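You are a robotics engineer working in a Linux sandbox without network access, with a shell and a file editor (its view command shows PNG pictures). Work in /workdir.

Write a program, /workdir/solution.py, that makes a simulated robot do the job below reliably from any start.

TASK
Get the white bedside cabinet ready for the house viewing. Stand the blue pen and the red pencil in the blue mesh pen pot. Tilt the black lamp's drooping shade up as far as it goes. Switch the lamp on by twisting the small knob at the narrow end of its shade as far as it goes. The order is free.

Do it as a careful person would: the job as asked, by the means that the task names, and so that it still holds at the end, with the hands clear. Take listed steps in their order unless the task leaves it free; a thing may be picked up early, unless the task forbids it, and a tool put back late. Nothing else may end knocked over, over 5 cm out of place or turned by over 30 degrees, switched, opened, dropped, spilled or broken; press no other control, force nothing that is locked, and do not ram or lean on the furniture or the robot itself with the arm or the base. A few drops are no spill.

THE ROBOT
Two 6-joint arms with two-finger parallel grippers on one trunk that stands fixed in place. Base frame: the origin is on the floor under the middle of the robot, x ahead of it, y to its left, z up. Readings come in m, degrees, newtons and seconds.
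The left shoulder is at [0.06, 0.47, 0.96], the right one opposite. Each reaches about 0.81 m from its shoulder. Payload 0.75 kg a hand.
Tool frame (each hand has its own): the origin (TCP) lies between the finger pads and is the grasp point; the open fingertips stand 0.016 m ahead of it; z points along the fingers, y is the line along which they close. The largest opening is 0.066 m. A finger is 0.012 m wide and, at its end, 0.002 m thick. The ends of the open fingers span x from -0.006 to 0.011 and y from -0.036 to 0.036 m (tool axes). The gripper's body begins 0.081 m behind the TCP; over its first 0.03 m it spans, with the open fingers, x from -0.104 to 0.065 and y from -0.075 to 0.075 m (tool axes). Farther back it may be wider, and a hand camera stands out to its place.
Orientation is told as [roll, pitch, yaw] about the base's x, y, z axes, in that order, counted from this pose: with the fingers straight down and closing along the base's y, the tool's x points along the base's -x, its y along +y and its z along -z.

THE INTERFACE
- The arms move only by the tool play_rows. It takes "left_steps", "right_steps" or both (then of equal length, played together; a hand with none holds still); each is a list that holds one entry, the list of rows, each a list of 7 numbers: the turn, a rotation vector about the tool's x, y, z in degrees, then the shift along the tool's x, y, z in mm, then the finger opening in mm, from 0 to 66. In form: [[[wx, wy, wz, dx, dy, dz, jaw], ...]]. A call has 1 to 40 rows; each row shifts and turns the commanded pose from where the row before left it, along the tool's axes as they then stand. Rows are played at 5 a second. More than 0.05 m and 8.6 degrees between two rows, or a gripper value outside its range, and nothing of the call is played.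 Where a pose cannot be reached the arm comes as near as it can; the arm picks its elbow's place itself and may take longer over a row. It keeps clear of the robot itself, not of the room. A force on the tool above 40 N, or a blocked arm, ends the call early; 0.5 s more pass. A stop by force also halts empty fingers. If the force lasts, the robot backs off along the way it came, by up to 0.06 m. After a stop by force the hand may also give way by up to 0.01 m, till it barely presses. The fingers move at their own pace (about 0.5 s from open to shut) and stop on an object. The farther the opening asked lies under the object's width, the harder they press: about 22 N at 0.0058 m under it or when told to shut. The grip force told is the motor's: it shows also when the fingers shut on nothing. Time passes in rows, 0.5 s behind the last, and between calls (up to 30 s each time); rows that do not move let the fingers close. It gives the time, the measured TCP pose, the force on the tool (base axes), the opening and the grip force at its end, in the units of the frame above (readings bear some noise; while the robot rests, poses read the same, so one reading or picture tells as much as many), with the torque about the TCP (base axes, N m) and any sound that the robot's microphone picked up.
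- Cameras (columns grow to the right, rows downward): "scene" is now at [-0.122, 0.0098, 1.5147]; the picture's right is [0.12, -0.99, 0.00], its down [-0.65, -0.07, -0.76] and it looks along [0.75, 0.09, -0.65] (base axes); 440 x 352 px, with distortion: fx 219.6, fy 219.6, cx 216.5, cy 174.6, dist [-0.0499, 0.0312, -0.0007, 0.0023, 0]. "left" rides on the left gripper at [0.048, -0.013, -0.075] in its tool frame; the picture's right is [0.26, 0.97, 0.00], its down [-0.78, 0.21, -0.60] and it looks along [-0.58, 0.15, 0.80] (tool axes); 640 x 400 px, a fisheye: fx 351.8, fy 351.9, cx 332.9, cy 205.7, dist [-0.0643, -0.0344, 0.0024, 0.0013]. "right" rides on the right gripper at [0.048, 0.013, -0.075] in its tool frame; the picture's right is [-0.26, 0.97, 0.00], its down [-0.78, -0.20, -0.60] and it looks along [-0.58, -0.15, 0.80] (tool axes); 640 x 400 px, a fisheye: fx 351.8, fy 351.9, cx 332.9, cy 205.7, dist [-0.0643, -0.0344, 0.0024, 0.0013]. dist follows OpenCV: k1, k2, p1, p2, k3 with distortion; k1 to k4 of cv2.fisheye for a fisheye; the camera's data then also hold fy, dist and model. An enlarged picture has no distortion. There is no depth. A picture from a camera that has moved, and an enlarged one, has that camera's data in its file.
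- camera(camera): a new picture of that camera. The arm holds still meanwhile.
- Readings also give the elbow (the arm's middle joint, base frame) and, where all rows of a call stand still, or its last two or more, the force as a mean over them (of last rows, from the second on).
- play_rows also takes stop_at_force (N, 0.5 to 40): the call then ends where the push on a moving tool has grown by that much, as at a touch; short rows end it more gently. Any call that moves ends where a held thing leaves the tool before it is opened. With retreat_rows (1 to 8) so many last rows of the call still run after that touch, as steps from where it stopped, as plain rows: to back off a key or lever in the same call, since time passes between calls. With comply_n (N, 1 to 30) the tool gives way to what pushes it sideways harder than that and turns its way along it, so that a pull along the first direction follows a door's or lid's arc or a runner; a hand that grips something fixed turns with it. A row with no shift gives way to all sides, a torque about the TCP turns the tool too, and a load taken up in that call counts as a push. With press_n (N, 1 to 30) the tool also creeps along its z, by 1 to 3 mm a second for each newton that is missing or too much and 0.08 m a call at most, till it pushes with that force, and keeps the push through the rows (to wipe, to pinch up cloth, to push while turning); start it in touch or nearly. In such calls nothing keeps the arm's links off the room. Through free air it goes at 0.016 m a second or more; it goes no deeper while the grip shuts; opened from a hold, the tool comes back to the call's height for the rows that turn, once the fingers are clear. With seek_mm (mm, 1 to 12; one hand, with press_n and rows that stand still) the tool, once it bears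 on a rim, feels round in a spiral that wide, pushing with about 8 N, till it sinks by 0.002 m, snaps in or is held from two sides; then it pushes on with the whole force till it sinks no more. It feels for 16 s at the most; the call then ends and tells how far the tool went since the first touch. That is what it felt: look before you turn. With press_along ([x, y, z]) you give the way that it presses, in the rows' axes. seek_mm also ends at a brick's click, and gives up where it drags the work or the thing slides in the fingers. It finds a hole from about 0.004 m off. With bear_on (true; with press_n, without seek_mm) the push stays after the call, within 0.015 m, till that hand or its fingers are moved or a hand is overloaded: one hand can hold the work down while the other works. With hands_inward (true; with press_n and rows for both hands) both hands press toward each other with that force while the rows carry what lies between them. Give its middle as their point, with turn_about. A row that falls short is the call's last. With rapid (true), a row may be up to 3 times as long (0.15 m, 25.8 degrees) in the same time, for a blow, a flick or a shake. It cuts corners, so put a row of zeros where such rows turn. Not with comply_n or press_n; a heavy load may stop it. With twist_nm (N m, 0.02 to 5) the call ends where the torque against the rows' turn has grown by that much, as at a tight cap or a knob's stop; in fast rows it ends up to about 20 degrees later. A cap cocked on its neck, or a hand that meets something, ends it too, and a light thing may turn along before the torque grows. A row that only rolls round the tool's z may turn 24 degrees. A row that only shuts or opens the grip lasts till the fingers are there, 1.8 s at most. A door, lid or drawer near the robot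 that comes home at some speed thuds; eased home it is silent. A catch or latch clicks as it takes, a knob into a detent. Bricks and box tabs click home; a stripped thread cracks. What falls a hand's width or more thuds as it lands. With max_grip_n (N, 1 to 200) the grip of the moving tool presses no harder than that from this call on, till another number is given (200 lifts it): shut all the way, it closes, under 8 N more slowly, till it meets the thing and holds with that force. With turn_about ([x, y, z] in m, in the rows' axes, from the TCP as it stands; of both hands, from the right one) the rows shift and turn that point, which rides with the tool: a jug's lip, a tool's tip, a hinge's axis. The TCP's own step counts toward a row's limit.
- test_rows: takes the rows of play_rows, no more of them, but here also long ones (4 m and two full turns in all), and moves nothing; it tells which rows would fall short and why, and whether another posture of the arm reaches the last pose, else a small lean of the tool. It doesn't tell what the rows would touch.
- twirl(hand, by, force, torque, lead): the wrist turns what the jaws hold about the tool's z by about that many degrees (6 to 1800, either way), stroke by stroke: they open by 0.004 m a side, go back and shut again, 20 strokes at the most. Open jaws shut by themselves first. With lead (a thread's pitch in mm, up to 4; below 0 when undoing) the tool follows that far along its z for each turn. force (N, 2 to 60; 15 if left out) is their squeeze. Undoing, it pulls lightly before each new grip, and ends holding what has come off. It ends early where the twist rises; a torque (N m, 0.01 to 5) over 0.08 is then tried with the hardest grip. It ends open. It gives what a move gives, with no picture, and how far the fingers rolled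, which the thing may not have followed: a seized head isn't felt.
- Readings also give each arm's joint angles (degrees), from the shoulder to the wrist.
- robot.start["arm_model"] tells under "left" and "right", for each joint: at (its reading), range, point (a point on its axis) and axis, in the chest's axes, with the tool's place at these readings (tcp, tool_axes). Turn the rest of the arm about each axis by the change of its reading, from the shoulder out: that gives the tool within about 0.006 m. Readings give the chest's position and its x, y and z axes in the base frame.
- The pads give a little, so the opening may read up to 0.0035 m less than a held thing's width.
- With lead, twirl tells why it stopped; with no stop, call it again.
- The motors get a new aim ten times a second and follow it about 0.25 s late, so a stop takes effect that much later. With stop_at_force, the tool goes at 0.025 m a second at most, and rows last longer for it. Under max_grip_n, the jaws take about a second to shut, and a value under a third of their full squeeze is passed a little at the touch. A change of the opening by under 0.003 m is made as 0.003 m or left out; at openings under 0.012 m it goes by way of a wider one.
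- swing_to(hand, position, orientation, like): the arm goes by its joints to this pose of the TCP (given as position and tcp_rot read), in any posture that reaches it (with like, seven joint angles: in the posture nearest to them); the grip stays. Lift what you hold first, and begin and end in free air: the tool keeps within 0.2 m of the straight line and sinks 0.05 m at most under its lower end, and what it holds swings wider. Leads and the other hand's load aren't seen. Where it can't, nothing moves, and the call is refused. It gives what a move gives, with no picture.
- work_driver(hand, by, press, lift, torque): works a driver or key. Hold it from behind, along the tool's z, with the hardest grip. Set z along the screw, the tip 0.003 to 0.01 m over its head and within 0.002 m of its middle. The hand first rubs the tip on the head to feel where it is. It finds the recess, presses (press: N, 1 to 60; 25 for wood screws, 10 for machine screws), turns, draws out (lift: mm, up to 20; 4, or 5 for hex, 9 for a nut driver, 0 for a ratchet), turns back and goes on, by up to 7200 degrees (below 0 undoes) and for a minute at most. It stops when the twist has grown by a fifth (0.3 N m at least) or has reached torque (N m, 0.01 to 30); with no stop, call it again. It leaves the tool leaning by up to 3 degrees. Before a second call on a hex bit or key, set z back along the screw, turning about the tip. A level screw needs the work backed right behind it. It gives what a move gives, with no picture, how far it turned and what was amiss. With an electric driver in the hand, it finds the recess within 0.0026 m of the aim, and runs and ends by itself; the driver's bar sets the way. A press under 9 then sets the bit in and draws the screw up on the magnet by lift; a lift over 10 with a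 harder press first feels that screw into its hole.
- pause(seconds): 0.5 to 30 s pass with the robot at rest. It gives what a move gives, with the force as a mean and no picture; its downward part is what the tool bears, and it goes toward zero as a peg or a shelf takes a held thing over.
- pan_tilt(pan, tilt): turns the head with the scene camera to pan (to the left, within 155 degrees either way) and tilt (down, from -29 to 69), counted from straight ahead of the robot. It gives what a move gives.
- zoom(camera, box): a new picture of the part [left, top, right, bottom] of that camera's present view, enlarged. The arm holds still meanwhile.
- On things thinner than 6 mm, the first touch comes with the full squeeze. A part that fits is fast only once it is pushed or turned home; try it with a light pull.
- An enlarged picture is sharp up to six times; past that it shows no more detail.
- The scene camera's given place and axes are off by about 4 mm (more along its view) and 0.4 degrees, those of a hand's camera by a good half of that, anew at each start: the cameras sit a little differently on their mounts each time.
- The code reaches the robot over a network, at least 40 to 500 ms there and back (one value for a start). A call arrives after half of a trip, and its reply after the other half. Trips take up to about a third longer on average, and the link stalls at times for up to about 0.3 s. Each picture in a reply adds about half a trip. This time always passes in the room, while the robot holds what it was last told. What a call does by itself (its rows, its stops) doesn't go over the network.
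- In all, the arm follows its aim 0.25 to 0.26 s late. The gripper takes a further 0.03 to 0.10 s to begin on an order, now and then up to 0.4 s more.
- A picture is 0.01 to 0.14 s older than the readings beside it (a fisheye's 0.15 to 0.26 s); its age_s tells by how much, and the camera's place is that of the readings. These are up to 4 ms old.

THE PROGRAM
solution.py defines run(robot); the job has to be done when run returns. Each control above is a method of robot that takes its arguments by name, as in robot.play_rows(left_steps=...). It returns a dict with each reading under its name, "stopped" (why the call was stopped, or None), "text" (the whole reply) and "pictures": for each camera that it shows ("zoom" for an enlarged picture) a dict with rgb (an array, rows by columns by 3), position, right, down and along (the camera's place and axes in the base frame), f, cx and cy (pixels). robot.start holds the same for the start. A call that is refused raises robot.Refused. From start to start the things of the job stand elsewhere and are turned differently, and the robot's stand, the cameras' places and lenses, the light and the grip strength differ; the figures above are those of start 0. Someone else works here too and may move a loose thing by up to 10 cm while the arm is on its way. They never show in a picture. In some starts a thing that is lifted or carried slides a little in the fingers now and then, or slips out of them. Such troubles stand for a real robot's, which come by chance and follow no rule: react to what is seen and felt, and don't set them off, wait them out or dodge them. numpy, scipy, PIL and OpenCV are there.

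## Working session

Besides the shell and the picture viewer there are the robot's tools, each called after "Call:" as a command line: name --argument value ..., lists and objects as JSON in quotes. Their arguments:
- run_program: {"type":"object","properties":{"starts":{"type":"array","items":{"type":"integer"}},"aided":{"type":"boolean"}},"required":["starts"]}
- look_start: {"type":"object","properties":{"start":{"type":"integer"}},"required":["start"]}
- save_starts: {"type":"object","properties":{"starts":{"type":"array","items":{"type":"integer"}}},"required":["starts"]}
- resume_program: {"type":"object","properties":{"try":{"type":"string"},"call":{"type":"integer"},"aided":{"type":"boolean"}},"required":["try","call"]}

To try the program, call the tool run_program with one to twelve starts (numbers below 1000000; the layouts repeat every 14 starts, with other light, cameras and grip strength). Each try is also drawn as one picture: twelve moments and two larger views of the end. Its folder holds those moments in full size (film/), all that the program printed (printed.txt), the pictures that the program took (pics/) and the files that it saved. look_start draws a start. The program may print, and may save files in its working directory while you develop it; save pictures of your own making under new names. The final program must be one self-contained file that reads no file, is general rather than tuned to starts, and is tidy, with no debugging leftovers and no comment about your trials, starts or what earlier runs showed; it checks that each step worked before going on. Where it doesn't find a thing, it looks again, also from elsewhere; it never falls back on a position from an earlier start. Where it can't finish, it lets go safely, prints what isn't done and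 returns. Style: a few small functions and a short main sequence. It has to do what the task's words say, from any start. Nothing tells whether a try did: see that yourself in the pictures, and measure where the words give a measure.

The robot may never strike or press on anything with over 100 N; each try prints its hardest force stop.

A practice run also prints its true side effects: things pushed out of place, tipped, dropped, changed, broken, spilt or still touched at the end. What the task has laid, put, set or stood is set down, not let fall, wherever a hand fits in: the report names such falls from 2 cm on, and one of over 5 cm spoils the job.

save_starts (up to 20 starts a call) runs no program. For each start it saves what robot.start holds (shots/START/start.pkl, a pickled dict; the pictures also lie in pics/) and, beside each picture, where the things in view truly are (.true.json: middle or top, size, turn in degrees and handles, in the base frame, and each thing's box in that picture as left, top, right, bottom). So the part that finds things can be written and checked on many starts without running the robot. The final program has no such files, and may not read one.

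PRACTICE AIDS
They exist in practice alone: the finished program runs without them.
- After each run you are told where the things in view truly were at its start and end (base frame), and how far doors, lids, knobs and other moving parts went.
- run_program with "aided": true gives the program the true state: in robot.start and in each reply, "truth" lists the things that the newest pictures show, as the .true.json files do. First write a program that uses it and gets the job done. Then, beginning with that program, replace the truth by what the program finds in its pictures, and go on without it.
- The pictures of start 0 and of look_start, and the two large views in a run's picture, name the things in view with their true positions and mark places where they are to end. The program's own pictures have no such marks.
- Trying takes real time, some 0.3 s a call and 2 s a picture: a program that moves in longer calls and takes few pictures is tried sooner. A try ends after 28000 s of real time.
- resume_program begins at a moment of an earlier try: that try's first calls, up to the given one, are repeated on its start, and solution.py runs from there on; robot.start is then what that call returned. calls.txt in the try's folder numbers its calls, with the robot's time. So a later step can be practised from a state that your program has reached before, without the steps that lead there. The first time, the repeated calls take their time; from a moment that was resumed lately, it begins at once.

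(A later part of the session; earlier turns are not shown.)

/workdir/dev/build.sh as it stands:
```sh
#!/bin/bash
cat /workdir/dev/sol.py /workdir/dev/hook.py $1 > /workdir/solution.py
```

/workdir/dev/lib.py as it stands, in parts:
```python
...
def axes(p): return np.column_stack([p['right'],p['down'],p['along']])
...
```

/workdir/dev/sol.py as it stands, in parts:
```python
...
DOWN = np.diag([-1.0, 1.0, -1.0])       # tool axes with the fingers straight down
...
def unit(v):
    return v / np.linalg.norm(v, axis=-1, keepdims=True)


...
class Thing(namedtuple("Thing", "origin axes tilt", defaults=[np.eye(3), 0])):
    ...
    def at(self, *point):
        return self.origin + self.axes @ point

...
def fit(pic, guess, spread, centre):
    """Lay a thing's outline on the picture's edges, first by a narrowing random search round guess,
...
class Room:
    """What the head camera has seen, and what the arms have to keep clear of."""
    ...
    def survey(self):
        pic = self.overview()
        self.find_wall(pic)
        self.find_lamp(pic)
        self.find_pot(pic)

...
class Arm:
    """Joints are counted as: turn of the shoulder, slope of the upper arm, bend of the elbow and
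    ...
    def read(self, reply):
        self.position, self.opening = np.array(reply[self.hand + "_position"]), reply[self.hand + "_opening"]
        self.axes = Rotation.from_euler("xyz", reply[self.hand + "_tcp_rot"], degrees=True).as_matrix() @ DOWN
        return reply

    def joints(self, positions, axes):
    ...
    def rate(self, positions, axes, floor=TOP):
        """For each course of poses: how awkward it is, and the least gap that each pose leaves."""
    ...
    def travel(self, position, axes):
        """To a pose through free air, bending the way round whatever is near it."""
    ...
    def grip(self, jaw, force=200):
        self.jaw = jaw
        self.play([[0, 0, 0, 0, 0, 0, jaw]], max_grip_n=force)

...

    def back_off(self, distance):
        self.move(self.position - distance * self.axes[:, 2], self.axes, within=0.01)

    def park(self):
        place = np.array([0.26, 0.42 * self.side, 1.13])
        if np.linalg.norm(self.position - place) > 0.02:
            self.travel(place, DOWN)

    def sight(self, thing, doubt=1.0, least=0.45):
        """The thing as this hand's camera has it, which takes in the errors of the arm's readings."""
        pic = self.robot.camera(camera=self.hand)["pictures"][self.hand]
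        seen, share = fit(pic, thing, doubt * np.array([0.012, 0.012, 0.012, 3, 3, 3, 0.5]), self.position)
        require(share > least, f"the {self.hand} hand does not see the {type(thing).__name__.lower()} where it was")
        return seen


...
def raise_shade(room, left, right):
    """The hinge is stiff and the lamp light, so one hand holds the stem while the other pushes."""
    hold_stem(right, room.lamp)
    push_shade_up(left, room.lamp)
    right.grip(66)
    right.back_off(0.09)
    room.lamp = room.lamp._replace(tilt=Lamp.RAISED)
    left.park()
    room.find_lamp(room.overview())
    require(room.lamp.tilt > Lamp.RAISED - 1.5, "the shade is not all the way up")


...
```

```bash
cd /workdir; for r in runs/012_start5 runs/012_start2; do grep -v 'cord\|switch \[\|book' $r/printed.txt | sed -n '/hold_stem/,/FIT 07/p' | cut -c1-190 ; done
```

```text
 17.1 r grip:440<hold_stem:477 [ 0.2614 -0.4203  1.1277] lag [-1.4  0.3  2.3] [-0.5 -0.6  0.1] F [7.6, 2.1, 3.4] o 0.066 q [13, -27, 103, 1, 105, 14]  
  CHOOSE (-15, 23) cost 1.8 gaps [0.032 0.026] joints [[12, 38, 101, 88, 61, -134], [23, 47, 93, 96, 54, -135]]
 24.1 r travel:435<hold_stem:481 [ 0.4569 -0.2084  0.9017] lag [ 0.6 -1.3 -7.2] [-0.7  0.2 -0.3] F [1.0, -1.7, 5.8] o 0.066 q [12, 26, 112, 88, 61, -134]  
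 25.3 r move:413<travel:436 [ 0.4568 -0.2082  0.9009] lag [ 0.7 -1.5 -6.4] [-0.6  0.3 -0.2] F [1.2, -1.3, 4.9] o 0.066 q [12, 26, 112, 88, 61, -134]  
 26.5 r move:413<travel:436 [ 0.4575 -0.2085  0.8961] lag [ 0.6 -2.6 -7.9] [-1.   0.4 -0.2] F [3.0, -0.6, 5.3] o 0.066 q [12, 27, 113, 88, 61, -134]  
  FIT 03 Lamp share 0.68 at [ 0.4473 -0.1041  0.7005] moved mm [-14.3  -5.6 -13.3] rot [-5.4 -1.3  0.9] tilt -28.0 cap moved [-22.7  25.8 -19.7]
 31.1 r move:413<hold_stem:483 [ 0.4442 -0.1496  0.869 ] lag [ 2.2 -0.1 -4.5] [-0.6 -0.1 -0.1] F [-8.1, -5.5, 6.3] o 0.066 q [22, 29, 111, 92, 51, -135]  
 32.3 r move:413<hold_stem:483 [ 0.4457 -0.1488  0.8649] lag [ 2.8 -1.  -4.9] [-1.  -0.2 -0. ] F [-12.5, -6.9, 6.2] o 0.066 q [22, 30, 110, 92, 50, -135]  
  FIT 04 Lamp share 0.63 at [ 0.4494 -0.101   0.7068] moved mm [2.2 3.1 6.3] rot [ 0.8 -0.8 -0.4] tilt -28.0 cap moved [-1.7 -1.1  7.1]
 36.6 r move:413<hold_stem:485 [ 0.447  -0.1168  0.8576] lag [ 3.1 -1.2 -3.7] [-0.3 -0.4 -0.5] F [-10.8, -7.0, 5.5] o 0.066 q [26, 33, 107, 96, 48, -136]  
 38.0 r move:413<hold_stem:485 [ 0.4508 -0.1165  0.8553] lag [ 2.4 -2.8 -5.2] [-0.7  0.1 -0.2] F [-10.3, -4.8, 5.8] o 0.066 q [26, 33, 107, 97, 48, -137]  
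 39.2 r move:413<hold_stem:485 [ 0.4491 -0.118   0.8527] lag [ 3.4 -2.8 -4. ] [-0.4 -0.3 -0.4] F [-12.9, -5.6, 5.0] o 0.066 q [26, 34, 107, 95, 48, -136]  
 40.4 r move:413<hold_stem:485 [ 0.4507 -0.118   0.8537] lag [ 2.9 -2.9 -3.8] [-0.3 -0.4 -0.2] F [-8.9, -3.7, 6.2] o 0.066 q [26, 34, 107, 96, 48, -136]  
 42.1 r grip:440<hold_stem:486 [ 0.4509 -0.1177  0.8534] lag [ 2.7 -3.2 -3.5] [-0.1  1.1 -1.1] F [-10.9, -3.9, 3.5] o 0.0082 q [26, 34, 107, 96, 48, -138]  
     T lamp shade [0.446, -0.003, 0.986] -28.0 None None
     T desk lamp [0.462, -0.096, 0.871] None -80.0 0
 45.1 r press_down:444<hold_stem:488 [ 0.4522 -0.1157  0.8525] lag [ 1.4 -5.2 -2.6] [-1.3  1.5 -1. ] F [-11.6, -6.4, 15.1] o 0.0082 q [26, 34, 106, 98, 49, -140]  
     T lamp shade [0.448, -0.002, 0.986] -28.1 None None
     T desk lamp [0.464, -0.095, 0.871] None -80.0 0
 46.3 l grip:440<push_shade_up:492 [0.2595 0.4216 1.129 ] lag [ 0.5 -1.6  1. ] [ 0.5 -0.2 -0.1] F [2.7, -1.3, 0.5] o 0.066 q [13, -27, 103, 1, 104, 13]  
  CHOOSE (-10, 10) cost 25.4 gaps [ 0.042  0.003 -0.001] joints [[-80, 62, 66, 96, 75, -155], [-69, 71, 50, 100, 64, -149], [-66, 43, 79, 94, 62, -117]]
 54.4 l travel:435<push_shade_up:496 [ 0.3499 -0.0479  0.9073] lag [-0.7 -1.3 -3.1] [-0.   0.  -0.5] F [-3.8, 12.6, 5.1] o 0.066 q [80, 50, 77, -96, 75, 155]  
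     T lamp shade [0.448, -0.002, 0.986] -28.2 None None
 55.6 l move:413<travel:436 [ 0.3502 -0.0487  0.9066] lag [-1.  -0.5 -2.4] [-0.   0.  -0.2] F [-3.3, 10.8, 5.7] o 0.066 q [80, 50, 77, -96, 74, 155]  
  FIT 05 Lamp share 0.98 at [ 0.4513 -0.1013  0.7148] moved mm [-10.3  -2.8   1. ] rot [-2.7  3.2  0.7] tilt -27.5 cap moved [ 7.4 12.9 -2. ]
 60.0 l grip:440<push_shade_up:498 [ 0.3505 -0.0489  0.9062] lag [-1.3 -0.3 -2. ] [-0.   0.  -0.2] F [-1.9, 10.5, 5.0] o 0.0 q [80, 51, 76, -96, 74, 155]  
     T lamp shade [0.448, -0.001, 0.986] -28.3 None None
 62.0 l move:413<push_shade_up:499 [ 0.3774 -0.0378  0.8924] lag [ 0.2 -0.5 17.4] [-2.   0.2 -0.2] F [2.8, -19.9, -9.0] o 0.0 q [76, 51, 78, -96, 71, 157]  
     T lamp shade [0.449, -0.001, 0.986] -28.3 None None
 63.4 l move:413<push_shade_up:499 [ 0.3779 -0.0392  0.9094] lag [-0.1  0.4 17.8] [-1.8  0.1 -0.2] F [4.7, -21.1, -9.5] o 0.0 q [76, 48, 78, -95, 70, 157]  
 66.2 l move:413<push_shade_up:500 [ 0.4555 -0.0452  0.9001] lag [ 1.  -0.3 -1. ] [ 0.4 -0.1 -0.2] F [-10.6, 20.4, 5.6] o 0.0 q [68, 55, 66, -98, 63, 152]  
     T lamp shade [0.449, -0.001, 0.986] -28.4 None None
     T desk lamp [0.465, -0.094, 0.871] None -80.0 0
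 73.0 l push_shade_up:501<raise_shade:510 [0.4477 0.0512 0.9547] lag [ 0.3  0.6 26. ] [-1.5 -1.5 -0.4] F [7.2, -15.3, -11.8] o 0.0 q [65, 33, 92, -91, 60, 119]  
     T lamp shade [0.461, 0.003, 1.04] 23.3 None None
     T desk lamp [0.47, -0.094, 0.873] None -84.0 1
 74.1 l move:413<push_shade_up:502 [0.448  0.0532 0.9589] lag [ 0.2  0.3 28.4] [-1.7 -1.6 -0.2] F [5.2, -9.6, -13.2] o 0.0 q [65, 32, 92, -90, 60, 116]  
     T lamp shade [0.461, 0.002, 1.042] 25.5 None None
 75.8 l move:413<push_shade_up:502 [0.4483 0.0538 0.9822] lag [ 0.1  0.1 31.1] [-2.3 -2.  -0.1] F [2.4, -7.8, -13.1] o 0.0 q [65, 30, 92, -90, 60, 115]  
     T lamp shade [0.463, -0.003, 1.051] 35.0 None None
     T desk lamp [0.47, -0.094, 0.873] None -85.0 1
 77.0 l move:413<push_shade_up:502 [0.4482 0.0536 0.9833] lag [ 0.1  0.  30. ] [-2.1 -2.3 -0.2] F [2.1, -1.6, -12.1] o 0.0 q [65, 30, 92, -90, 60, 116]  
     T lamp shade [0.464, -0.003, 1.051] 35.0 None None
     T desk lamp [0.471, -0.094, 0.873] None -85.0 1
 78.1 l move:413<push_shade_up:502 [0.4483 0.0527 0.9852] lag [ 0.   0.8 28.1] [-1.7 -2.2 -0.2] F [4.5, -9.6, -10.1] o 0.0 q [65, 30, 92, -91, 60, 116]  
     T lamp shade [0.465, -0.003, 1.051] 35.0 None None
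     T desk lamp [0.471, -0.094, 0.873] None -86.0 1
 80.3 l move:413<push_shade_up:503 [0.4471 0.0539 0.9637] lag [-1.2 -0.3 -7.8] [0.9 0.3 0. ] F [1.1, -3.9, 5.7] o 0.0 q [65, 32, 93, -94, 60, 123]  
     T lamp shade [0.464, 0.003, 1.047] 35.0 None None
     T desk lamp [0.471, -0.093, 0.871] None -86.0 0
 83.7 l move:413<push_shade_up:504 [0.3405 0.0541 0.9718] lag [-1.2  2.1 11.2] [-1.3 -0.   0.4] F [4.7, -17.3, -6.7] o 0.0 q [78, 25, 102, -86, 71, 124]  
     T lamp shade [0.464, 0.003, 1.047] 34.9 None None
 85.1 r grip:440<raise_shade:511 [ 0.4536 -0.1161  0.8369] lag [-1.4  0.4 15.6] [ 0.2 -1.3  0.8] F [4.0, 1.3, 4.7] o 0.0656 q [26, 37, 106, 99, 48, -140]  
 87.8 r move:413<back_off:447 [ 0.4417 -0.1968  0.8464] lag [ 0.7  1.3 31.3] [ 1.2 -2.7  0.9] F [13.0, 4.2, -10.6] o 0.0656 q [16, 30, 116, 91, 54, -140]  
 89.7 r move:413<back_off:447 [ 0.4421 -0.1956  0.8719] lag [ 0.9  1.4 31.8] [ 1.3 -3.3  1. ] F [10.3, 3.7, -9.7] o 0.0656 q [15, 27, 116, 90, 55, -139]  
 95.9 l travel:435<park:452 [0.2631 0.4201 1.1278] lag [-3.1 -0.1  2.2] [ 0.3 -0.   0.2] F [8.3, -2.5, 4.8] o 0.0 q [14, -27, 103, 0, 104, 13]  
 97.0 l move:413<travel:436 [0.2627 0.421  1.1277] lag [-2.7 -1.   2.3] [ 0.4 -0.   0.2] F [9.0, -4.1, 4.0] o 0.0 q [13, -27, 103, 0, 104, 13]  
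  FIT 06 Lamp share 0.92 at [ 0.4735 -0.0962  0.7123] moved mm [11.9  2.3 -1.6] rot [ 0.2  0.2 -4.9] tilt 34.1 cap moved [14.4  1.3 -1. ]
101.8 r grip:440<switch_on:527 [ 0.4419 -0.1959  0.874 ] lag [ 1.1  1.7 29.7] [ 1.2 -3.1  0.9] F [6.8, 1.1, -6.7] o 0.0656 q [15, 26, 116, 90, 55, -139]   M [-0.14, 0.01, -0.06]
105.4 r travel:435<switch_on:528 [ 0.4325 -0.1633  0.9523] lag [-1.3  1.9 18.1] [ 1.4 -1.7  1.2] F [-12.0, -4.0, 6.8] o 0.0656 q [16, 34, 110, 104, 86, -97]   M [-0.44, -0.04, -0.11]
106.5 r move:413<travel:436 [ 0.4334 -0.1629  0.9523] lag [-2.2  1.5 18.1] [ 1.3 -1.8  1.1] F [-12.8, -3.8, 6.5] o 0.0656 q [16, 34, 110, 105, 86, -97]   M [-0.45, -0.04, -0.17]
107.9 r move:413<travel:436 [ 0.432  -0.1614  0.9591] lag [-2.9  1.5 29.4] [ 1.4 -3.3  1.3] F [-5.1, -1.8, -3.1] o 0.0656 q [16, 34, 109, 104, 87, -97]   M [-0.48, -0.02, -0.18]
109.2 r move:413<travel:436 [ 0.4322 -0.1608  0.9602] lag [-3.9  0.9 36.2] [ 1.7 -4.1  1.1] F [-2.0, -0.2, -9.8] o 0.0656 q [16, 34, 109, 104, 87, -97]   M [-0.25, -0.02, -0.32]
110.3 r move:413<travel:436 [ 0.4323 -0.1606  0.9616] lag [-4.9  0.1 34.8] [ 1.6 -3.8  0.8] F [7.2, 2.3, -9.3] o 0.0656 q [16, 34, 109, 104, 87, -97]   M [-0.44, 0.05, -0.19]
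111.5 r move:413<travel:436 [ 0.4316 -0.1607  0.9634] lag [-5.3 -0.6 33. ] [ 1.4 -3.4  0.6] F [15.1, 5.1, -9.7] o 0.0656 q [16, 33, 109, 104, 87, -97]   M [-0.15, 0.01, 0.04]
112.8 r move:413<travel:436 [ 0.4309 -0.161   0.9647] lag [-4.9 -1.1 31.7] [ 1.  -3.4  0.5] F [13.9, 3.7, -10.2] o 0.0656 q [16, 33, 109, 104, 87, -97]   M [0.08, 0.01, 0.2]
  FIT 07 Lamp share 0.79 at [ 0.4547 -0.0965  0.7002] moved mm [-18.8  -0.3 -12.1] rot [-4.5 -0.9  2.4] tilt 33.9 cap moved [-24.7  24.8 -14.1]
 14.8 r grip:440<hold_stem:477 [ 0.2627 -0.4225  1.128 ] lag [-2.7  2.5  2. ] [-0.8 -0.5  0. ] F [8.6, 3.7, 4.4] o 0.066 q [12, -27, 103, 1, 104, 12]  
  CHOOSE (-15, 30) cost 1.8 gaps [0.031 0.026] joints [[12, 40, 88, 74, 58, -117], [21, 50, 80, 80, 50, -118]]
 20.9 r travel:435<hold_stem:481 [ 0.5011 -0.2092  0.9089] lag [ 4.9 -0.1 -1.8] [-0.5 -0.8 -0.1] F [-14.1, -3.7, 4.0] o 0.066 q [12, 29, 100, 74, 58, -117]  
     T desk lamp [0.51, -0.095, 0.871] None -82.0 0
 21.8 r move:413<travel:436 [ 0.5018 -0.209   0.9088] lag [ 4.2 -0.3 -1.7] [-0.6 -0.8 -0.1] F [-13.2, -4.1, 3.2] o 0.066 q [12, 29, 100, 74, 58, -117]  
  FIT 03 Lamp share 0.61 at [ 0.4931 -0.1     0.6949] moved mm [-16.5   4.2 -21. ] rot [-6.2 -4.9  8.2] tilt -27.9 cap moved [-54.2  36.7 -30.1]
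 26.0 r move:413<hold_stem:483 [ 0.4851 -0.1406  0.8667] lag [ 3.1  0.1 -3.5] [-0.9 -0.4  0.1] F [-13.8, -7.4, 4.0] o 0.066 q [22, 35, 95, 72, 52, -120]  
 26.9 r move:413<hold_stem:483 [ 0.4881 -0.1398  0.8632] lag [ 3.2 -0.5 -3.5] [-0.8 -0.3 -0.1] F [-15.4, -6.7, 4.2] o 0.066 q [22, 35, 94, 71, 51, -120]  
  FIT 04 Lamp share 0.65 at [ 0.5006 -0.0942  0.702 ] moved mm [7.5 5.8 7.1] rot [ 2.1 -0.9 -0.9] tilt -28.0 cap moved [ 3.7 -5.2  9.3]
 30.1 r move:413<hold_stem:485 [ 0.4901 -0.1122  0.8519] lag [ 4.2  0.4 -3. ] [-0.1 -0.4 -0.4] F [-13.8, -7.9, 5.0] o 0.066 q [25, 39, 92, 76, 49, -122]  
 30.9 r move:413<hold_stem:485 [ 0.4951 -0.1107  0.8491] lag [ 3.4 -0.6 -3.2] [-0.4 -0.4 -0.3] F [-11.1, -6.6, 5.2] o 0.066 q [25, 39, 91, 76, 48, -123]  
 32.2 r grip:440<hold_stem:486 [ 0.4959 -0.1099  0.8495] lag [ 2.6 -1.4 -3.6] [-0.4  0.5 -0.8] F [-11.6, -6.1, 3.1] o 0.0088 q [25, 40, 90, 77, 48, -124]  
     T lamp shade [0.496, -0.002, 0.986] -28.0 None None
     T desk lamp [0.511, -0.096, 0.871] None -81.0 0
 34.9 r press_down:444<hold_stem:488 [ 0.4975 -0.1081  0.8491] lag [ 1.  -3.2 -3.2] [-1.   1.1 -0.9] F [-16.5, -10.3, 14.4] o 0.0083 q [25, 40, 90, 78, 48, -125]  
     T lamp shade [0.498, -0.001, 0.986] -28.1 None None
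     T desk lamp [0.513, -0.095, 0.871] None -81.0 0
 35.8 l grip:440<push_shade_up:492 [0.2599 0.4227 1.1288] lag [ 0.1 -2.7  1.2] [ 0.7 -0.3 -0.2] F [2.4, -2.2, 0.4] o 0.066 q [13, -27, 103, 1, 105, 13]  
  CHOOSE (-10, 10) cost 25.5 gaps [ 0.042  0.003 -0.001] joints [[-74, 64, 61, 98, 70, -153], [-64, 76, 38, 99, 59, -143], [-61, 47, 71, 95, 57, -113]]
 43.8 l travel:435<push_shade_up:496 [ 0.3952 -0.0516  0.9082] lag [ 2.6 -1.7 -2.1] [-0.2 -0.1 -0.5] F [-6.0, 17.3, 4.6] o 0.066 q [75, 52, 72, -98, 70, 153]  
     T lamp shade [0.498, -0.001, 0.986] -28.2 None None
     T desk lamp [0.514, -0.094, 0.871] None -81.0 0
 44.6 l move:413<travel:436 [ 0.3956 -0.052   0.9083] lag [ 2.2 -1.3 -2.2] [-0.2  0.  -0.4] F [-5.1, 17.5, 5.4] o 0.066 q [75, 52, 72, -98, 70, 153]  
     T lamp shade [0.499, -0.001, 0.986] -28.2 None None
  FIT 05 Lamp share 0.89 at [ 0.5046 -0.0979  0.7224] moved mm [-5.1  6.3  6.5] rot [-2.   2.3 -0.4] tilt -27.7 cap moved [ 8.7 17.5  4.3]
 48.0 l grip:440<push_shade_up:498 [ 0.3959 -0.0532  0.9078] lag [ 1.9 -0.1 -1.7] [-0.1 -0.2 -0.1] F [-4.6, 13.0, 3.9] o 0.0 q [75, 53, 72, -98, 70, 153]  
 49.5 l move:413<push_shade_up:499 [ 0.4279 -0.0345  0.8986] lag [ 1.7 -0.1 18.2] [-1.4 -0.6 -0. ] F [5.0, -19.1, -9.3] o 0.0 q [70, 51, 75, -99, 65, 156]  
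     T lamp shade [0.499, -0.001, 0.986] -28.3 None None
 50.6 l move:413<push_shade_up:499 [ 0.4295 -0.035   0.9165] lag [ 1.9  0.3 18.4] [-1.6 -0.6 -0.1] F [3.9, -15.0, -8.5] o 0.0 q [70, 49, 76, -99, 65, 155]  
 53.0 l move:413<push_shade_up:500 [ 0.5033 -0.0455  0.9101] lag [ 5.2  1.9 -3. ] [ 0.3 -0.1  0.2] F [-13.1, 20.2, 4.8] o 0.0 q [63, 57, 60, -100, 57, 149]  
     T lamp shade [0.499, 0.0, 0.986] -28.3 None None
 53.9 l move:413<push_shade_up:500 [ 0.5061 -0.0457  0.9063] lag [ 7.7  4.  -2.3] [ 0.4 -0.1  0.3] F [-14.0, 19.9, 6.5] o 0.0 q [63, 58, 59, -100, 57, 148]  
     T lamp shade [0.5, 0.0, 0.986] -28.3 None None
     T desk lamp [0.514, -0.093, 0.871] None -81.0 0
 60.4 l push_shade_up:501<raise_shade:510 [0.4998 0.0531 0.9628] lag [ 1.3  0.3 26.5] [-1.1 -1.8 -0.1] F [5.0, -9.5, -11.5] o 0.0 q [59, 35, 86, -93, 54, 116]  
     T lamp shade [0.509, 0.004, 1.042] 27.6 None None
     T desk lamp [0.518, -0.092, 0.872] None -85.0 0
 61.3 l move:413<push_shade_up:502 [0.4997 0.055  0.967 ] lag [ 1.6  0.1 28.9] [-1.5 -1.9  0.1] F [3.8, -6.2, -11.3] o 0.0 q [59, 34, 86, -92, 54, 112]  
     T lamp shade [0.509, 0.004, 1.044] 29.9 None None
 62.6 l move:413<push_shade_up:502 [0.5008 0.0546 0.9844] lag [ 2.1  0.6 37.5] [-2.3 -3.1 -0. ] F [-0.1, 1.0, -12.7] o 0.0 q [59, 33, 85, -91, 54, 110]  
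     T lamp shade [0.515, 0.0, 1.049] 35.0 None None
     T desk lamp [0.52, -0.093, 0.872] None -86.0 1
 63.5 l move:413<push_shade_up:502 [0.5019 0.0524 0.9906] lag [ 1.5  3.3 31.3] [-1.5 -2.5  0.2] F [9.2, -15.9, -10.1] o 0.0 q [59, 33, 85, -94, 54, 113]  
     T lamp shade [0.519, -0.002, 1.05] 35.0 None None
     T desk lamp [0.522, -0.094, 0.873] None -88.0 1
 64.4 l move:413<push_shade_up:502 [0.5012 0.0537 0.9899] lag [ 1.5  4.7 32. ] [-1.8 -2.5  0.4] F [9.1, -14.5, -12.1] o 0.0 q [59, 33, 85, -93, 54, 112]  
     T lamp shade [0.518, 0.0, 1.049] 35.0 None None
     T desk lamp [0.522, -0.093, 0.872] None -88.0 1
 65.3 l move:413<push_shade_up:502 [0.501  0.0541 0.9902] lag [ 1.8  5.6 31.7] [-2.  -2.5  0.4] F [8.3, -14.7, -11.5] o 0.0 q [59, 33, 85, -93, 54, 112]  
     T lamp shade [0.519, 0.0, 1.049] 35.0 None None
 66.2 l move:413<push_shade_up:502 [0.5008 0.0548 0.9902] lag [ 2.3  5.9 31.7] [-1.6 -2.5  0.4] F [11.6, -21.1, -11.0] o 0.0 q [59, 33, 86, -93, 54, 112]  
 68.1 l move:413<push_shade_up:503 [0.5    0.0553 0.9694] lag [-0.6  0.1 -5. ] [ 0.7 -0.1 -0.2] F [0.8, 1.9, 3.5] o 0.0 q [59, 34, 87, -96, 54, 119]  
     T lamp shade [0.518, 0.004, 1.047] 35.0 None None
     T desk lamp [0.521, -0.092, 0.871] None -88.0 0
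 71.2 l move:413<push_shade_up:504 [0.3938 0.0584 0.9795] lag [-1.2  2.  10.6] [-1.1 -0.4 -0. ] F [7.2, -15.0, -5.7] o 0.0 q [71, 26, 100, -91, 64, 121]  
     T lamp shade [0.518, 0.004, 1.047] 34.9 None None
 72.4 r grip:440<raise_shade:511 [ 0.4978 -0.108   0.8305] lag [-0.3 -0.1 18.6] [ 0.3 -1.   0.8] F [-2.3, -0.1, 4.3] o 0.066 q [25, 42, 90, 79, 48, -126]  
     T cabinet right door [0.358, -0.073, 0.43] 0.0 None None
 74.9 r move:413<back_off:447 [ 0.4891 -0.1823  0.8442] lag [ 2.8 -0.4 36.1] [ 1.1 -2.5  1. ] F [15.2, 5.1, -10.1] o 0.066 q [16, 36, 99, 75, 53, -128]  
 76.2 r move:413<back_off:447 [ 0.4891 -0.1845  0.8671] lag [ 5.7  1.4 39.2] [ 1.1 -3.4  0.8] F [0.7, 1.2, -9.0] o 0.066 q [16, 33, 99, 74, 55, -127]  
 77.1 r move:413<back_off:447 [ 0.4928 -0.1836  0.8708] lag [ 4.8  2.3 35.5] [ 0.9 -3.3  0.6] F [-6.2, -0.4, -4.6] o 0.066 q [16, 33, 99, 74, 55, -127]  
 82.9 l travel:435<park:452 [0.2621 0.421  1.1276] lag [-2.1 -1.   2.4] [ 0.6 -0.1  0.3] F [9.4, -2.3, 5.5] o 0.0 q [13, -27, 103, 1, 104, 13]  
 83.8 l move:413<travel:436 [0.262  0.4215 1.1277] lag [-2.  -1.5  2.3] [ 0.9 -0.3  0.2] F [8.7, -4.1, 5.3] o 0.0 q [13, -27, 103, 1, 104, 13]  
  FIT 06 Lamp share 0.96 at [ 0.5206 -0.1009  0.7163] moved mm [11.   3.3  0.4] rot [-0.   0.2 -6. ] tilt 34.9 cap moved [14.   3.1  0.5]
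 87.2 r grip:440<switch_on:527 [ 0.4946 -0.1828  0.8741] lag [ 3.   1.5 32.2] [ 0.9 -2.8  0.5] F [2.3, 1.0, -5.1] o 0.066 q [16, 33, 98, 74, 55, -127]   M [0.08, 0.02, 0.05]
 91.5 r travel:435<switch_on:528 [ 0.478  -0.1634  0.9523] lag [-0.7  1.3 21.4] [ 1.1 -0.9  0.9] F [-9.5, -3.1, 5.8] o 0.066 q [14, 39, 100, 104, 85, -93]   M [-0.42, -0.04, -0.15]
 92.4 r move:413<travel:436 [ 0.4788 -0.1635  0.9529] lag [-1.5  1.4 20.8] [ 0.9 -1.1  1. ] F [-8.2, -2.7, 4.8] o 0.066 q [14, 39, 100, 104, 85, -92]   M [-0.43, -0.05, -0.2]
 93.7 r move:413<travel:436 [ 0.4779 -0.1613  0.9568] lag [-2.1  0.6 37.6] [ 1.3 -3.5  1.1] F [-4.0, -0.8, -7.2] o 0.066 q [15, 39, 99, 104, 86, -91]   M [-0.23, 0.02, -0.36]
 94.6 r move:413<travel:436 [ 0.4769 -0.1612  0.9599] lag [-1.7 -0.3 39.8] [ 1.2 -4.1  0.7] F [-0.9, 0.4, -7.6] o 0.066 q [15, 39, 99, 104, 86, -91]   M [-0.3, 0.07, -0.36]
 95.5 r move:413<travel:436 [ 0.4774 -0.1609  0.9636] lag [-1.8 -1.5 36.1] [ 1.  -3.4  0.5] F [10.5, 1.8, -9.6] o 0.066 q [15, 38, 99, 104, 86, -92]   M [0.19, -0.03, 0.32]
 96.3 r move:413<travel:436 [ 0.4774 -0.1614  0.964 ] lag [-1.9 -2.2 35.7] [ 0.8 -3.2  0.3] F [16.8, 4.0, -10.3] o 0.066 q [15, 38, 99, 104, 86, -92]   M [0.05, 0.03, 0.06]
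 97.2 r move:413<travel:436 [ 0.4767 -0.1621  0.9639] lag [-1.3 -2.2 35.8] [ 0.8 -3.2  0.3] F [15.4, 4.7, -9.7] o 0.066 q [14, 38, 99, 104, 86, -92]   M [0.07, 0.05, 0.2]
  FIT 07 Lamp share 0.84 at [ 0.5099 -0.0836  0.7016] moved mm [-10.7  17.4 -14.7] rot [-4.4 -5.4  6.5] tilt 34.5 cap moved [-43.4  40.1 -17.7]
```

```bash
cd /workdir/dev; python3 - <<'E'
s=open('sol.py').read()
s=s.replace('''    def back_off(''','''    def relax(self):
        """Aim at the very pose that the hand is in; after a press, the aim lies somewhere beyond it."""
        orientation = Rotation.from_matrix(self.axes @ DOWN).as_euler("xyz", degrees=True)
        self.aim = self.position, self.axes
        self.read(self.robot.swing_to(hand=self.hand, position=self.position.tolist(),
                                      orientation=orientation.tolist(), like=self.posture))

    def back_off(''')
s=s.replace('''@ DOWN
        return reply''','''@ DOWN
        self.posture = reply[self.hand + "_joint angles"]
        return reply''')
s=s.replace('''    right.grip(66)
    right.back_off(0.09)''','''    right.relax()
    right.grip(66)
    right.back_off(0.09)''')
s=s.replace("[0.012, 0.012, 0.012, 3, 3, 3, 0.5]","[0.016, 0.016, 0.016, 4, 4, 4, 0.5]")
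open('sol.py','w').write(s)
E
cat > e3.py <<'E'
import pickle
def run(robot):
    room=Room(robot); left,right=Arm(robot,room,'left'),Arm(robot,room,'right')
    left.park(); right.park(); room.survey(); print('wall',room.wall)
    rng=np.random.default_rng(1); data=[]; lamp=room.lamp
    for arm,n in ((left,12),(right,5)):
        used=[]
        for k in range(n):
            opts=[]
            while len(opts)<600:
                p=rng.uniform([.22,-.05,.82],[.52,.35,1.1]) if arm is left else rng.uniform([.25,-.35,.82],[.5,-.15,1.15])
                A=Rotation.random(random_state=rng).as_matrix()
                v=unit(lamp.at(-.03,0,.18)-p-A@[.048,0,-.075])@A
                if v@unit(np.array([-.5,0,.85]))>.96: opts.append((p,A))
            P=np.array([o[0] for o in opts]);AA=np.array([o[1] for o in opts]); c,g=arm.rate(P[:,None],AA[:,None]); J=arm.joints(P,AA)
            d=np.min([np.abs(J-u).sum(1) for u in used+[J[0]+1000]],axis=0)*((g[:,0]>.06)&(c<.3))
            i=d.argmax(); used.append(J[i])
            try: arm.travel(P[i],AA[i])
            except Failed: continue
            pic=robot.camera(camera=arm.hand)['pictures'][arm.hand]
            seen,share=fit(pic,lamp,[.016,.016,.016,4,4,4,.5],arm.position)
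            data.append((arm.hand,arm.position,arm.axes,arm.joints(arm.position[None],arm.axes[None])[0],tuple(lamp),tuple(seen),share,arm.aim))
            pickle.dump(data,open('data.pkl','wb'))
        arm.park()
E
./build.sh e3.py
```

```text
(no output)
```

Call:
run_program --starts '[2,5,9,11]' --aided true

```text
start 2: the program ran to its end; ended at 300 s after 83 calls; force stops 0; side effects: none; picture: runs/013_start2/film.png
truly, at the start (base frame, m): pen middle [0.376, 0.212, 0.725], turned 33.0 degrees; pen pot middle [0.566, 0.203, 0.769], turned -145.0 degrees; pencil middle [0.559, 0.108, 0.724], turned 168.0 degrees; lamp shade middle [0.497, -0.001, 0.986], turned to -28.0 degrees (shut -30.0, open 35.0); lamp switch middle [0.504, -0.053, 1.063], turned to -0.0 degrees (shut 0.0, open 90.0)
truly, at the end (base frame, m): pen middle [0.376, 0.212, 0.725], turned 33.0 degrees; pen pot middle [0.566, 0.203, 0.769], turned -145.0 degrees; pencil middle [0.559, 0.108, 0.724], turned 168.0 degrees; lamp shade middle [0.497, -0.001, 0.986], turned to -28.0 degrees (shut -30.0, open 35.0)
truly, parts that move: lamp shade turns from -30 (shut) to 35 (open) degrees: -28 at the start, -28 to -28 on the way, -28 at the end; lamp switch turns from 0 (shut) to 90 (open) degrees: -0 at the start, -0 to -0 on the way, -0 at the end
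241.4 r move:414<travel:437 [ 0.4376 -0.3012  0.8803] lag [-1.2 -1.9 -4.5] [-0.6  0.6 -0.1] F [5.1, -0.2, 3.7] o 0.066 q [-1, 36, 134, 120, 88, 125]  
  FIT 16 Lamp share 0.60 at [ 0.468  -0.0801  0.7116] moved mm [-41.7  24.1  -4.3] rot [-5.4 -4.4  6.2] tilt -27.6 cap moved [-74.   52.9 -11.9]
254.2 r travel:436 [ 0.3234 -0.2952  0.8608] lag [67.4 71.3 93.9] [  36.7  -12.  -170.8] F [-5.3, -2.6, -3.5] o 0.066 q [27, 45, 83, 12, 116, 108]  
262.9 r travel:436 [ 0.3666 -0.2337  0.93  ] lag [24.2  9.8 24.7] [-13.6  -8.3  40.5] F [3.5, 13.1, -8.5] o 0.066 q [68, 22, 124, -82, 81, 60]  
265.9 r travel:436 [ 0.39   -0.2221  0.952 ] lag [ 0.8 -1.8  2.7] [ 0.1 -0.4  0.3] F [4.8, 10.0, -11.8] o 0.066 q [55, 12, 145, -138, 69, 68]  
266.8 r move:414<travel:437 [ 0.39   -0.2224  0.9518] lag [ 0.8 -1.5  2.9] [ 0.2 -0.5  0.1] F [5.1, 9.8, -12.0] o 0.066 q [54, 12, 145, -138, 69, 68]  
  FIT 17 Lamp share 0.66 at [ 0.4909 -0.0687  0.7171] moved mm [-18.8  35.5   1.2] rot [-6.5 -3.   8.7] tilt -27.9 cap moved [-46.3  70.6  -7.5]
277.9 r travel:436 [ 0.4277 -0.1633  1.0158] lag [0.2 0.9 4.5] [ 0.4 -0.8 -0.1] F [14.0, 9.3, 5.7] o 0.066 q [31, 25, 66, 21, 91, -12]  
278.7 r move:414<travel:437 [ 0.4276 -0.1628  1.0159] lag [0.3 0.4 4.4] [ 0.1 -1.  -0.1] F [13.2, 9.0, 5.7] o 0.066 q [31, 25, 66, 21, 91, -12]  
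  FIT 18 Lamp share 0.71 at [ 0.5276 -0.115   0.7084] moved mm [ 18.  -10.8  -7.6] rot [-5.4 -4.8  6.1] tilt -27.7 cap moved [-16.4  17.9 -15.3]
287.5 r travel:436 [ 0.3867 -0.332   0.8419] lag [-1.8 -4.2 -5.6] [-1.1  0.6 -0.6] F [4.1, -0.3, 5.4] o 0.066 q [-7, 23, 138, 92, 62, -151]  
288.4 r move:414<travel:437 [ 0.3863 -0.3321  0.8415] lag [-1.4 -4.1 -5.2] [-1.1  0.5 -0.5] F [3.9, -0.1, 5.6] o 0.066 q [-7, 23, 138, 93, 62, -151]  
289.2 r move:414<travel:437 [ 0.3848 -0.3361  0.836 ] lag [-1.2 -4.1 -4.8] [-1.3  0.4 -0.3] F [6.3, 0.3, 3.7] o 0.066 q [-7, 24, 138, 93, 61, -151]  
  FIT 19 Lamp share 0.41 at [ 0.4534 -0.0658  0.6986] moved mm [-56.2  38.4 -17.3] rot [-2.5 -3.8  9.5] tilt -27.4 cap moved [-87.9  49.5 -20.9]
297.9 r travel:436<park:460 [ 0.2608 -0.423   1.1235] lag [-0.8  3.   6.5] [-1.2 -1.1 -0.4] F [2.2, -1.1, -7.7] o 0.066 q [12, -27, 104, 1, 104, 12]  
298.8 r move:414<travel:437 [ 0.2608 -0.4231  1.124 ] lag [-0.8  3.1  6. ] [-1.1 -1.  -0.4] F [2.3, -1.0, -7.6] o 0.066 q [12, -27, 104, 1, 104, 12]  
299.6 r move:414<travel:437 [ 0.2596 -0.4201  1.1297] lag [-0.4  3.2  6.3] [-1.  -1.1 -0.2] F [2.7, -1.0, -9.1] o 0.066 q [14, -27, 103, 0, 105, 14]

start 5: the program ran to its end; ended at 313 s after 82 calls; force stops 0; side effects: none; picture: runs/013_start5/film.png
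truly, at the start (base frame, m): pen middle [0.34, 0.121, 0.725], turned 119.0 degrees; pen pot middle [0.408, 0.267, 0.769], turned 179.0 degrees; pencil middle [0.557, 0.085, 0.724], turned 108.0 degrees; lamp shade middle [0.447, -0.001, 0.986], turned to -28.0 degrees (shut -30.0, open 35.0); lamp switch middle [0.454, -0.053, 1.063], turned to -0.0 degrees (shut 0.0, open 90.0); desk lamp middle [0.46, -0.095, 0.871], turned -82.0 degrees
truly, at the end (base frame, m): pen middle [0.34, 0.121, 0.725], turned 119.0 degrees; pen pot middle [0.408, 0.267, 0.769], turned 179.0 degrees; pencil middle [0.557, 0.085, 0.724], turned 108.0 degrees; lamp shade middle [0.447, -0.001, 0.986], turned to -28.0 degrees (shut -30.0, open 35.0)
truly, parts that move: lamp shade turns from -30 (shut) to 35 (open) degrees: -28 at the start, -28 to -28 on the way, -28 at the end; lamp switch turns from 0 (shut) to 90 (open) degrees: -0 at the start, -0 to -0 on the way, -0 at the end
5  -4. ]
255.6 r travel:436 [ 0.3569 -0.2753  0.919 ] lag [75.7  4.1  7.2] [ 15.9  -3.7 -46.3] F [4.9, 0.3, 4.8] o 0.066 q [0, 34, 121, 80, 100, 81]  
258.4 r travel:436 [ 0.4336 -0.2687  0.9307] lag [-1.  -2.5 -4.5] [-0.6  0.6 -0.5] F [6.3, 0.4, 4.8] o 0.066 q [9, 39, 133, 133, 106, 62]  
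259.5 r move:414<travel:437 [ 0.4337 -0.2687  0.9305] lag [-1.1 -2.5 -4.3] [-0.6  0.5 -0.2] F [4.6, -1.6, 5.5] o 0.066 q [9, 39, 133, 133, 106, 62]  
  FIT 17 Lamp share 0.51 at [ 0.4159 -0.0822  0.6991] moved mm [-45.4  16.3 -15.1] rot [-4.9  1.8  4.1] tilt -27.5 cap moved [-39.7  44.3 -20.4]
272.1 r travel:436 [ 0.285  -0.2154  1.0054] lag [ 19.2  37.  135. ] [ -0.6 -50.   42.2] F [0.6, 1.0, -6.3] o 0.066 q [38, 22, 81, 20, 116, -1]  
275.9 r travel:436 [ 0.3038 -0.1755  1.13  ] lag [ 0.4 -2.9 10.4] [ 1.5 -1.1  0.2] F [-0.8, -0.6, -6.0] o 0.066 q [63, 10, 67, -26, 111, -22]  
277.2 r move:414<travel:437 [ 0.3042 -0.1753  1.1313] lag [ 0.  -3.1  9.1] [ 1.5 -0.8  0.1] F [0.5, 1.5, -4.7] o 0.066 q [63, 10, 67, -27, 111, -22]  
278.6 r move:414<travel:437 [ 0.3042 -0.1774  1.1414] lag [ 0.  -4.2  8.1] [ 1.1 -0.6 -0.2] F [3.9, 10.6, 2.5] o 0.066 q [63, 9, 67, -27, 110, -22]  
  FIT 18 Lamp share 0.92 at [ 0.4957 -0.0682  0.7365] moved mm [34.3 30.3 22.4] rot [ 0.7 -5.   1.8] tilt -27.4 cap moved [ 3.8 25.5 21.3]
291.1 r travel:436 [ 0.4074 -0.2659  1.1231] lag [ 46.3 -44.3   1. ] [ 47.2  43.1 -74.8] F [15.2, 4.7, 7.7] o 0.066 q [16, -5, 91, 32, 77, 94]  
296.5 r travel:436 [ 0.457  -0.3099  1.1166] lag [-3.3 -0.3  7.5] [-0.4 -1.  -1. ] F [14.3, 1.0, 4.4] o 0.066 q [5, -13, 113, 60, 47, 158]  
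297.7 r move:414<travel:437 [ 0.4569 -0.31    1.1165] lag [-3.2 -0.2  7.6] [-0.5 -1.  -1. ] F [15.1, 0.8, 4.9] o 0.066 q [5, -13, 113, 60, 47, 158]  
298.9 r move:414<travel:437 [ 0.4545 -0.3115  1.124 ] lag [-4.   1.1  7.7] [-0.7 -1.4 -0.3] F [13.6, -1.6, 2.7] o 0.066 q [5, -14, 113, 58, 45, 161]  
  FIT 19 Lamp share 0.54 at [ 0.4737 -0.1168  0.701 ] moved mm [ 12.4 -18.3 -13.1] rot [-6.  -2.3 -1.2] tilt -27.8 cap moved [  0.3  16.4 -20.5]
310.5 r travel:436<park:460 [ 0.2776 -0.4126  1.1252] lag [-17.6  -7.4   4.8] [-5.7  0.4 11.1] F [8.0, 0.4, 0.6] o 0.066 q [10, -25, 102, 6, 101, 22]  
311.9 r travel:436<park:460 [ 0.2643 -0.4205  1.1279] lag [-4.3  0.5  2.1] [-1.1 -0.1  0.3] F [11.4, 1.9, 7.0] o 0.066 q [13, -27, 103, 1, 104, 13]  
313.3 r move:414<travel:437 [ 0.2636 -0.4208  1.1277] lag [-3.6  0.8  2.3] [-1.  -0.1  0.2] F [11.3, 1.7, 6.3] o 0.066 q [13, -27, 103, 1, 104, 13]

start 9: the program ran to its end; ended at 296 s after 83 calls; force stops 0; side effects: none; picture: runs/013_start9/film.png
truly, at the start (base frame, m): pen middle [0.479, 0.152, 0.725], turned -19.0 degrees; pen pot middle [0.349, 0.292, 0.769], turned 41.0 degrees; pencil middle [0.334, 0.059, 0.724], turned 75.0 degrees; lamp shade middle [0.447, -0.001, 0.986], turned to -28.0 degrees (shut -30.0, open 35.0); lamp switch middle [0.454, -0.053, 1.063], turned to -0.0 degrees (shut 0.0, open 90.0); desk lamp middle [0.46, -0.095, 0.871], turned -82.0 degrees
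truly, at the end (base frame, m): pen middle [0.479, 0.152, 0.725], turned -19.0 degrees; pen pot middle [0.349, 0.292, 0.769], turned 41.0 degrees; pencil middle [0.334, 0.059, 0.724], turned 75.0 degrees; lamp shade middle [0.447, -0.001, 0.986], turned to -28.0 degrees (shut -30.0, open 35.0); lamp switch middle [0.454, -0.053, 1.063], turned to -0.0 degrees (shut 0.0, open 90.0)
truly, parts that move: lamp shade turns from -30 (shut) to 35 (open) degrees: -28 at the start, -28 to -28 on the way, -28 at the end; lamp switch turns from 0 (shut) to 90 (open) degrees: -0 at the start, -0 to -0 on the way, -0 at the end; cabinet right door turns from 0 (shut) to 105 (open) degrees: 0 at the start, 0 to 0 on the way, 0 at the end
1 q [59, 12, 147, -127, 68, 81]  
  FIT 16 Lamp share 0.72 at [ 0.4534 -0.1088  0.7185] moved mm [-16.1 -16.5  10.7] rot [-2.2  1.8 -1.4] tilt -27.9 cap moved [-4.2 -4.   8.5]
250.1 r travel:436 [ 0.3434 -0.2175  0.8481] lag [57.3 14.1 20.9] [  6.9  16.3 -58.3] F [10.2, 3.8, -11.0] o 0.0661 q [11, 44, 112, 77, 93, 150]  
     T lamp cord [0.602, -0.125, 0.505] None None None
     T cabinet right door [0.308, -0.072, 0.43] 0.0 None None
252.7 r travel:436 [ 0.4001 -0.2025  0.8617] lag [ 0.6 -0.9  7.3] [ 0.1 -0.9 -0.3] F [6.8, 1.6, -12.9] o 0.0661 q [24, 39, 138, 148, 89, 146]  
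253.6 r move:414<travel:437 [ 0.4004 -0.2029  0.8619] lag [ 0.3 -0.5  7.1] [ 0.1 -0.9 -0. ] F [6.6, 0.5, -12.1] o 0.0661 q [24, 39, 138, 149, 90, 146]  
254.6 r move:414<travel:437 [ 0.4006 -0.2028  0.8702] lag [ 0.3 -1.2  5.9] [-0.1 -1.  -0. ] F [5.1, 1.3, -15.2] o 0.0661 q [24, 38, 139, 149, 89, 146]  
  FIT 17 Lamp share 0.76 at [ 0.4742 -0.0943  0.7186] moved mm [ 4.7 -2.  10.8] rot [-0.1 -1.7 -0.6] tilt -27.9 cap moved [-4.6 -1.2 10.4]
267.1 r travel:436 [ 0.2709 -0.2211  0.9841] lag [ 33.3  42.7 156.3] [  6.9 -51.   80.6] F [1.6, 0.2, -6.0] o 0.0661 q [33, 22, 91, 31, 113, 31]  
272.2 r travel:436 [ 0.3041 -0.1769  1.1313] lag [ 0.1 -1.5  9.1] [ 1.3 -1.2  0.6] F [1.2, 1.9, -5.2] o 0.0661 q [63, 10, 67, -26, 111, -21]  
273.1 r move:414<travel:437 [ 0.3044 -0.1752  1.1322] lag [-0.2 -3.2  8.2] [ 1.  -0.7  0.2] F [4.8, 7.3, -0.2] o 0.0661 q [63, 10, 67, -27, 110, -21]  
274.1 r move:414<travel:437 [ 0.3031 -0.1778  1.1393] lag [ 0.9 -3.9  9.3] [ 1.3 -0.9 -0.1] F [0.4, 2.2, -6.1] o 0.0661 q [63, 9, 67, -27, 110, -22]  
  FIT 18 Lamp share 0.94 at [ 0.4519 -0.0897  0.715 ] moved mm [-17.6   2.5   7.2] rot [-0.1  1.1  1.5] tilt -27.2 cap moved [-12.3   2.5   7.2]
285.4 r travel:436 [ 0.3508 -0.3136  0.8999] lag [-1.3 -1.4 -4. ] [-1.   0.4 -0.8] F [4.5, -0.6, 4.5] o 0.0661 q [-8, 36, 128, 80, 99, -57]  
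286.4 r move:414<travel:437 [ 0.3513 -0.3136  0.8996] lag [-1.8 -1.4 -3.7] [-1.1  0.3 -0.5] F [4.0, -1.0, 5.1] o 0.0661 q [-8, 36, 128, 80, 99, -57]  
  FIT 19 Lamp share 0.62 at [ 0.4585 -0.1097  0.7267] moved mm [-11.1 -17.4  18.9] rot [-3.8  0.7 -1.8] tilt -27.5 cap moved [-4.9  4.2 15. ]
295.4 r travel:436<park:460 [ 0.2596 -0.4224  1.1248] lag [0.4 2.4 5.2] [-0.8 -1.6 -0.3] F [1.5, -0.4, -6.2] o 0.0661 q [12, -27, 103, 1, 105, 12]  
296.4 r move:414<travel:437 [ 0.2596 -0.4225  1.1253] lag [0.4 2.5 4.7] [-0.7 -1.4 -0.1] F [2.6, -1.2, -5.3] o 0.0661 q [12, -27, 103, 1, 105, 12]

start 11: the program ran to its end; ended at 338 s after 85 calls; force stops 0; side effects: none; picture: runs/013_start11/film.png
truly, at the start (base frame, m): pen middle [0.309, 0.067, 0.725], turned 94.0 degrees; pen pot middle [0.396, 0.275, 0.769], turned 31.0 degrees; pencil middle [0.467, 0.096, 0.724], turned -66.0 degrees; lamp shade middle [0.447, -0.001, 0.986], turned to -28.0 degrees (shut -30.0, open 35.0); lamp switch middle [0.454, -0.053, 1.063], turned to -0.0 degrees (shut 0.0, open 90.0); desk lamp middle [0.46, -0.095, 0.871], turned -82.0 degrees
truly, at the end (base frame, m): pen middle [0.309, 0.067, 0.725], turned 94.0 degrees; pen pot middle [0.396, 0.275, 0.769], turned 31.0 degrees; pencil middle [0.467, 0.096, 0.724], turned -66.0 degrees; lamp shade middle [0.447, -0.001, 0.986], turned to -28.0 degrees (shut -30.0, open 35.0)
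truly, parts that move: lamp shade turns from -30 (shut) to 35 (open) degrees: -28 at the start, -28 to -28 on the way, -28 at the end; lamp switch turns from 0 (shut) to 90 (open) degrees: -0 at the start, -0 to -0 on the way, -0 at the end
81.7 r travel:436 [ 0.3624 -0.2581  0.9156] lag [ 70.2 -13.1  10.6] [ 15.6  -3.6 -46.1] F [5.0, -0.2, 2.8] o 0.0659 q [3, 35, 120, 82, 99, 82]  
284.6 r travel:436 [ 0.434  -0.2714  0.9313] lag [-1.4  0.2 -5.1] [-0.5  0.5 -0.1] F [6.7, -0.6, 2.9] o 0.0659 q [8, 39, 133, 133, 105, 62]  
285.7 r move:414<travel:437 [ 0.4337 -0.271   0.931 ] lag [-1.1 -0.2 -4.8] [-0.5  0.4 -0.1] F [6.2, 0.6, 3.9] o 0.0659 q [9, 39, 133, 133, 105, 62]  
  FIT 17 Lamp share 0.43 at [ 0.4629 -0.1035  0.7476] moved mm [  1.3 -10.7  34.6] rot [-1.8 -0.8  0.6] tilt -27.1 cap moved [-3.9 -1.  33. ]
298.0 r travel:436 [ 0.2853 -0.2177  1.0056] lag [ 18.9  39.3 134.8] [ -1.  -49.9  42.4] F [-0.3, -0.3, -7.1] o 0.0659 q [38, 21, 82, 19, 116, -2]  
301.8 r travel:436 [ 0.3026 -0.1792  1.1308] lag [1.6 0.8 9.6] [ 1.  -1.2  0.5] F [-1.2, -2.0, -7.0] o 0.0659 q [63, 9, 68, -26, 110, -21]  
303.0 r move:414<travel:437 [ 0.3028 -0.1791  1.1322] lag [1.4 0.7 8.2] [ 0.9 -0.8  0.5] F [-0.8, -2.5, -6.5] o 0.0659 q [63, 9, 68, -26, 110, -21]  
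304.3 r move:414<travel:437 [ 0.3051 -0.1774  1.1388] lag [ 0.5 -0.4  9.8] [ 1. -1.  0.] F [-1.1, -1.5, -7.2] o 0.0659 q [63, 9, 67, -27, 110, -22]  
  FIT 18 Lamp share 0.92 at [ 0.4598 -0.1269  0.7171] moved mm [ -1.7 -34.1   4.1] rot [-2.7  1.4 -2. ] tilt -27.2 cap moved [  8.4 -18.8   1.4]
316.2 r travel:436 [ 0.4057 -0.2688  1.1236] lag [ 48.  -41.4   0.5] [ 47.   43.1 -74.8] F [13.8, 3.9, 8.1] o 0.0659 q [15, -5, 91, 33, 77, 94]  
321.7 r travel:436 [ 0.4564 -0.3125  1.1178] lag [-2.7  2.3  6.3] [-0.4 -0.8 -0.7] F [14.1, 0.6, 4.3] o 0.0659 q [4, -13, 113, 60, 47, 158]  
322.9 r move:414<travel:437 [ 0.457  -0.3134  1.1183] lag [-3.3  3.2  5.8] [-0.5 -0.8 -0.2] F [12.5, 0.2, 4.3] o 0.0659 q [4, -13, 113, 60, 46, 159]  
324.1 r move:414<travel:437 [ 0.4539 -0.3107  1.123 ] lag [-3.5  3.7  6.9] [-1.  -1.1  0. ] F [11.7, -1.9, 1.7] o 0.0659 q [5, -14, 113, 59, 46, 160]  
  FIT 19 Lamp share 0.56 at [ 0.4319 -0.0862  0.7204] moved mm [-29.7   6.6   7.5] rot [-2.   2.7  3.2] tilt -27.2 cap moved [-17.   18.    5.4]
335.3 r travel:436<park:460 [ 0.2681 -0.4177  1.1269] lag [-8.1 -2.3  3.1] [-3.5  0.2  6. ] F [7.4, 0.1, 1.3] o 0.0659 q [11, -26, 103, 3, 103, 18]  
336.5 r travel:436<park:460 [ 0.2616 -0.4227  1.1275] lag [-1.6  2.7  2.5] [-1.2 -0.7  0.8] F [7.0, 1.3, 0.6] o 0.0659 q [12, -27, 103, 1, 104, 13]  
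337.7 r move:414<travel:437 [ 0.2613 -0.4226  1.1277] lag [-1.3  2.6  2.3] [-1.  -0.6  0.4] F [5.8, 0.3, 1.7] o 0.0659 q [12, -27, 103, 1, 104, 13]
```

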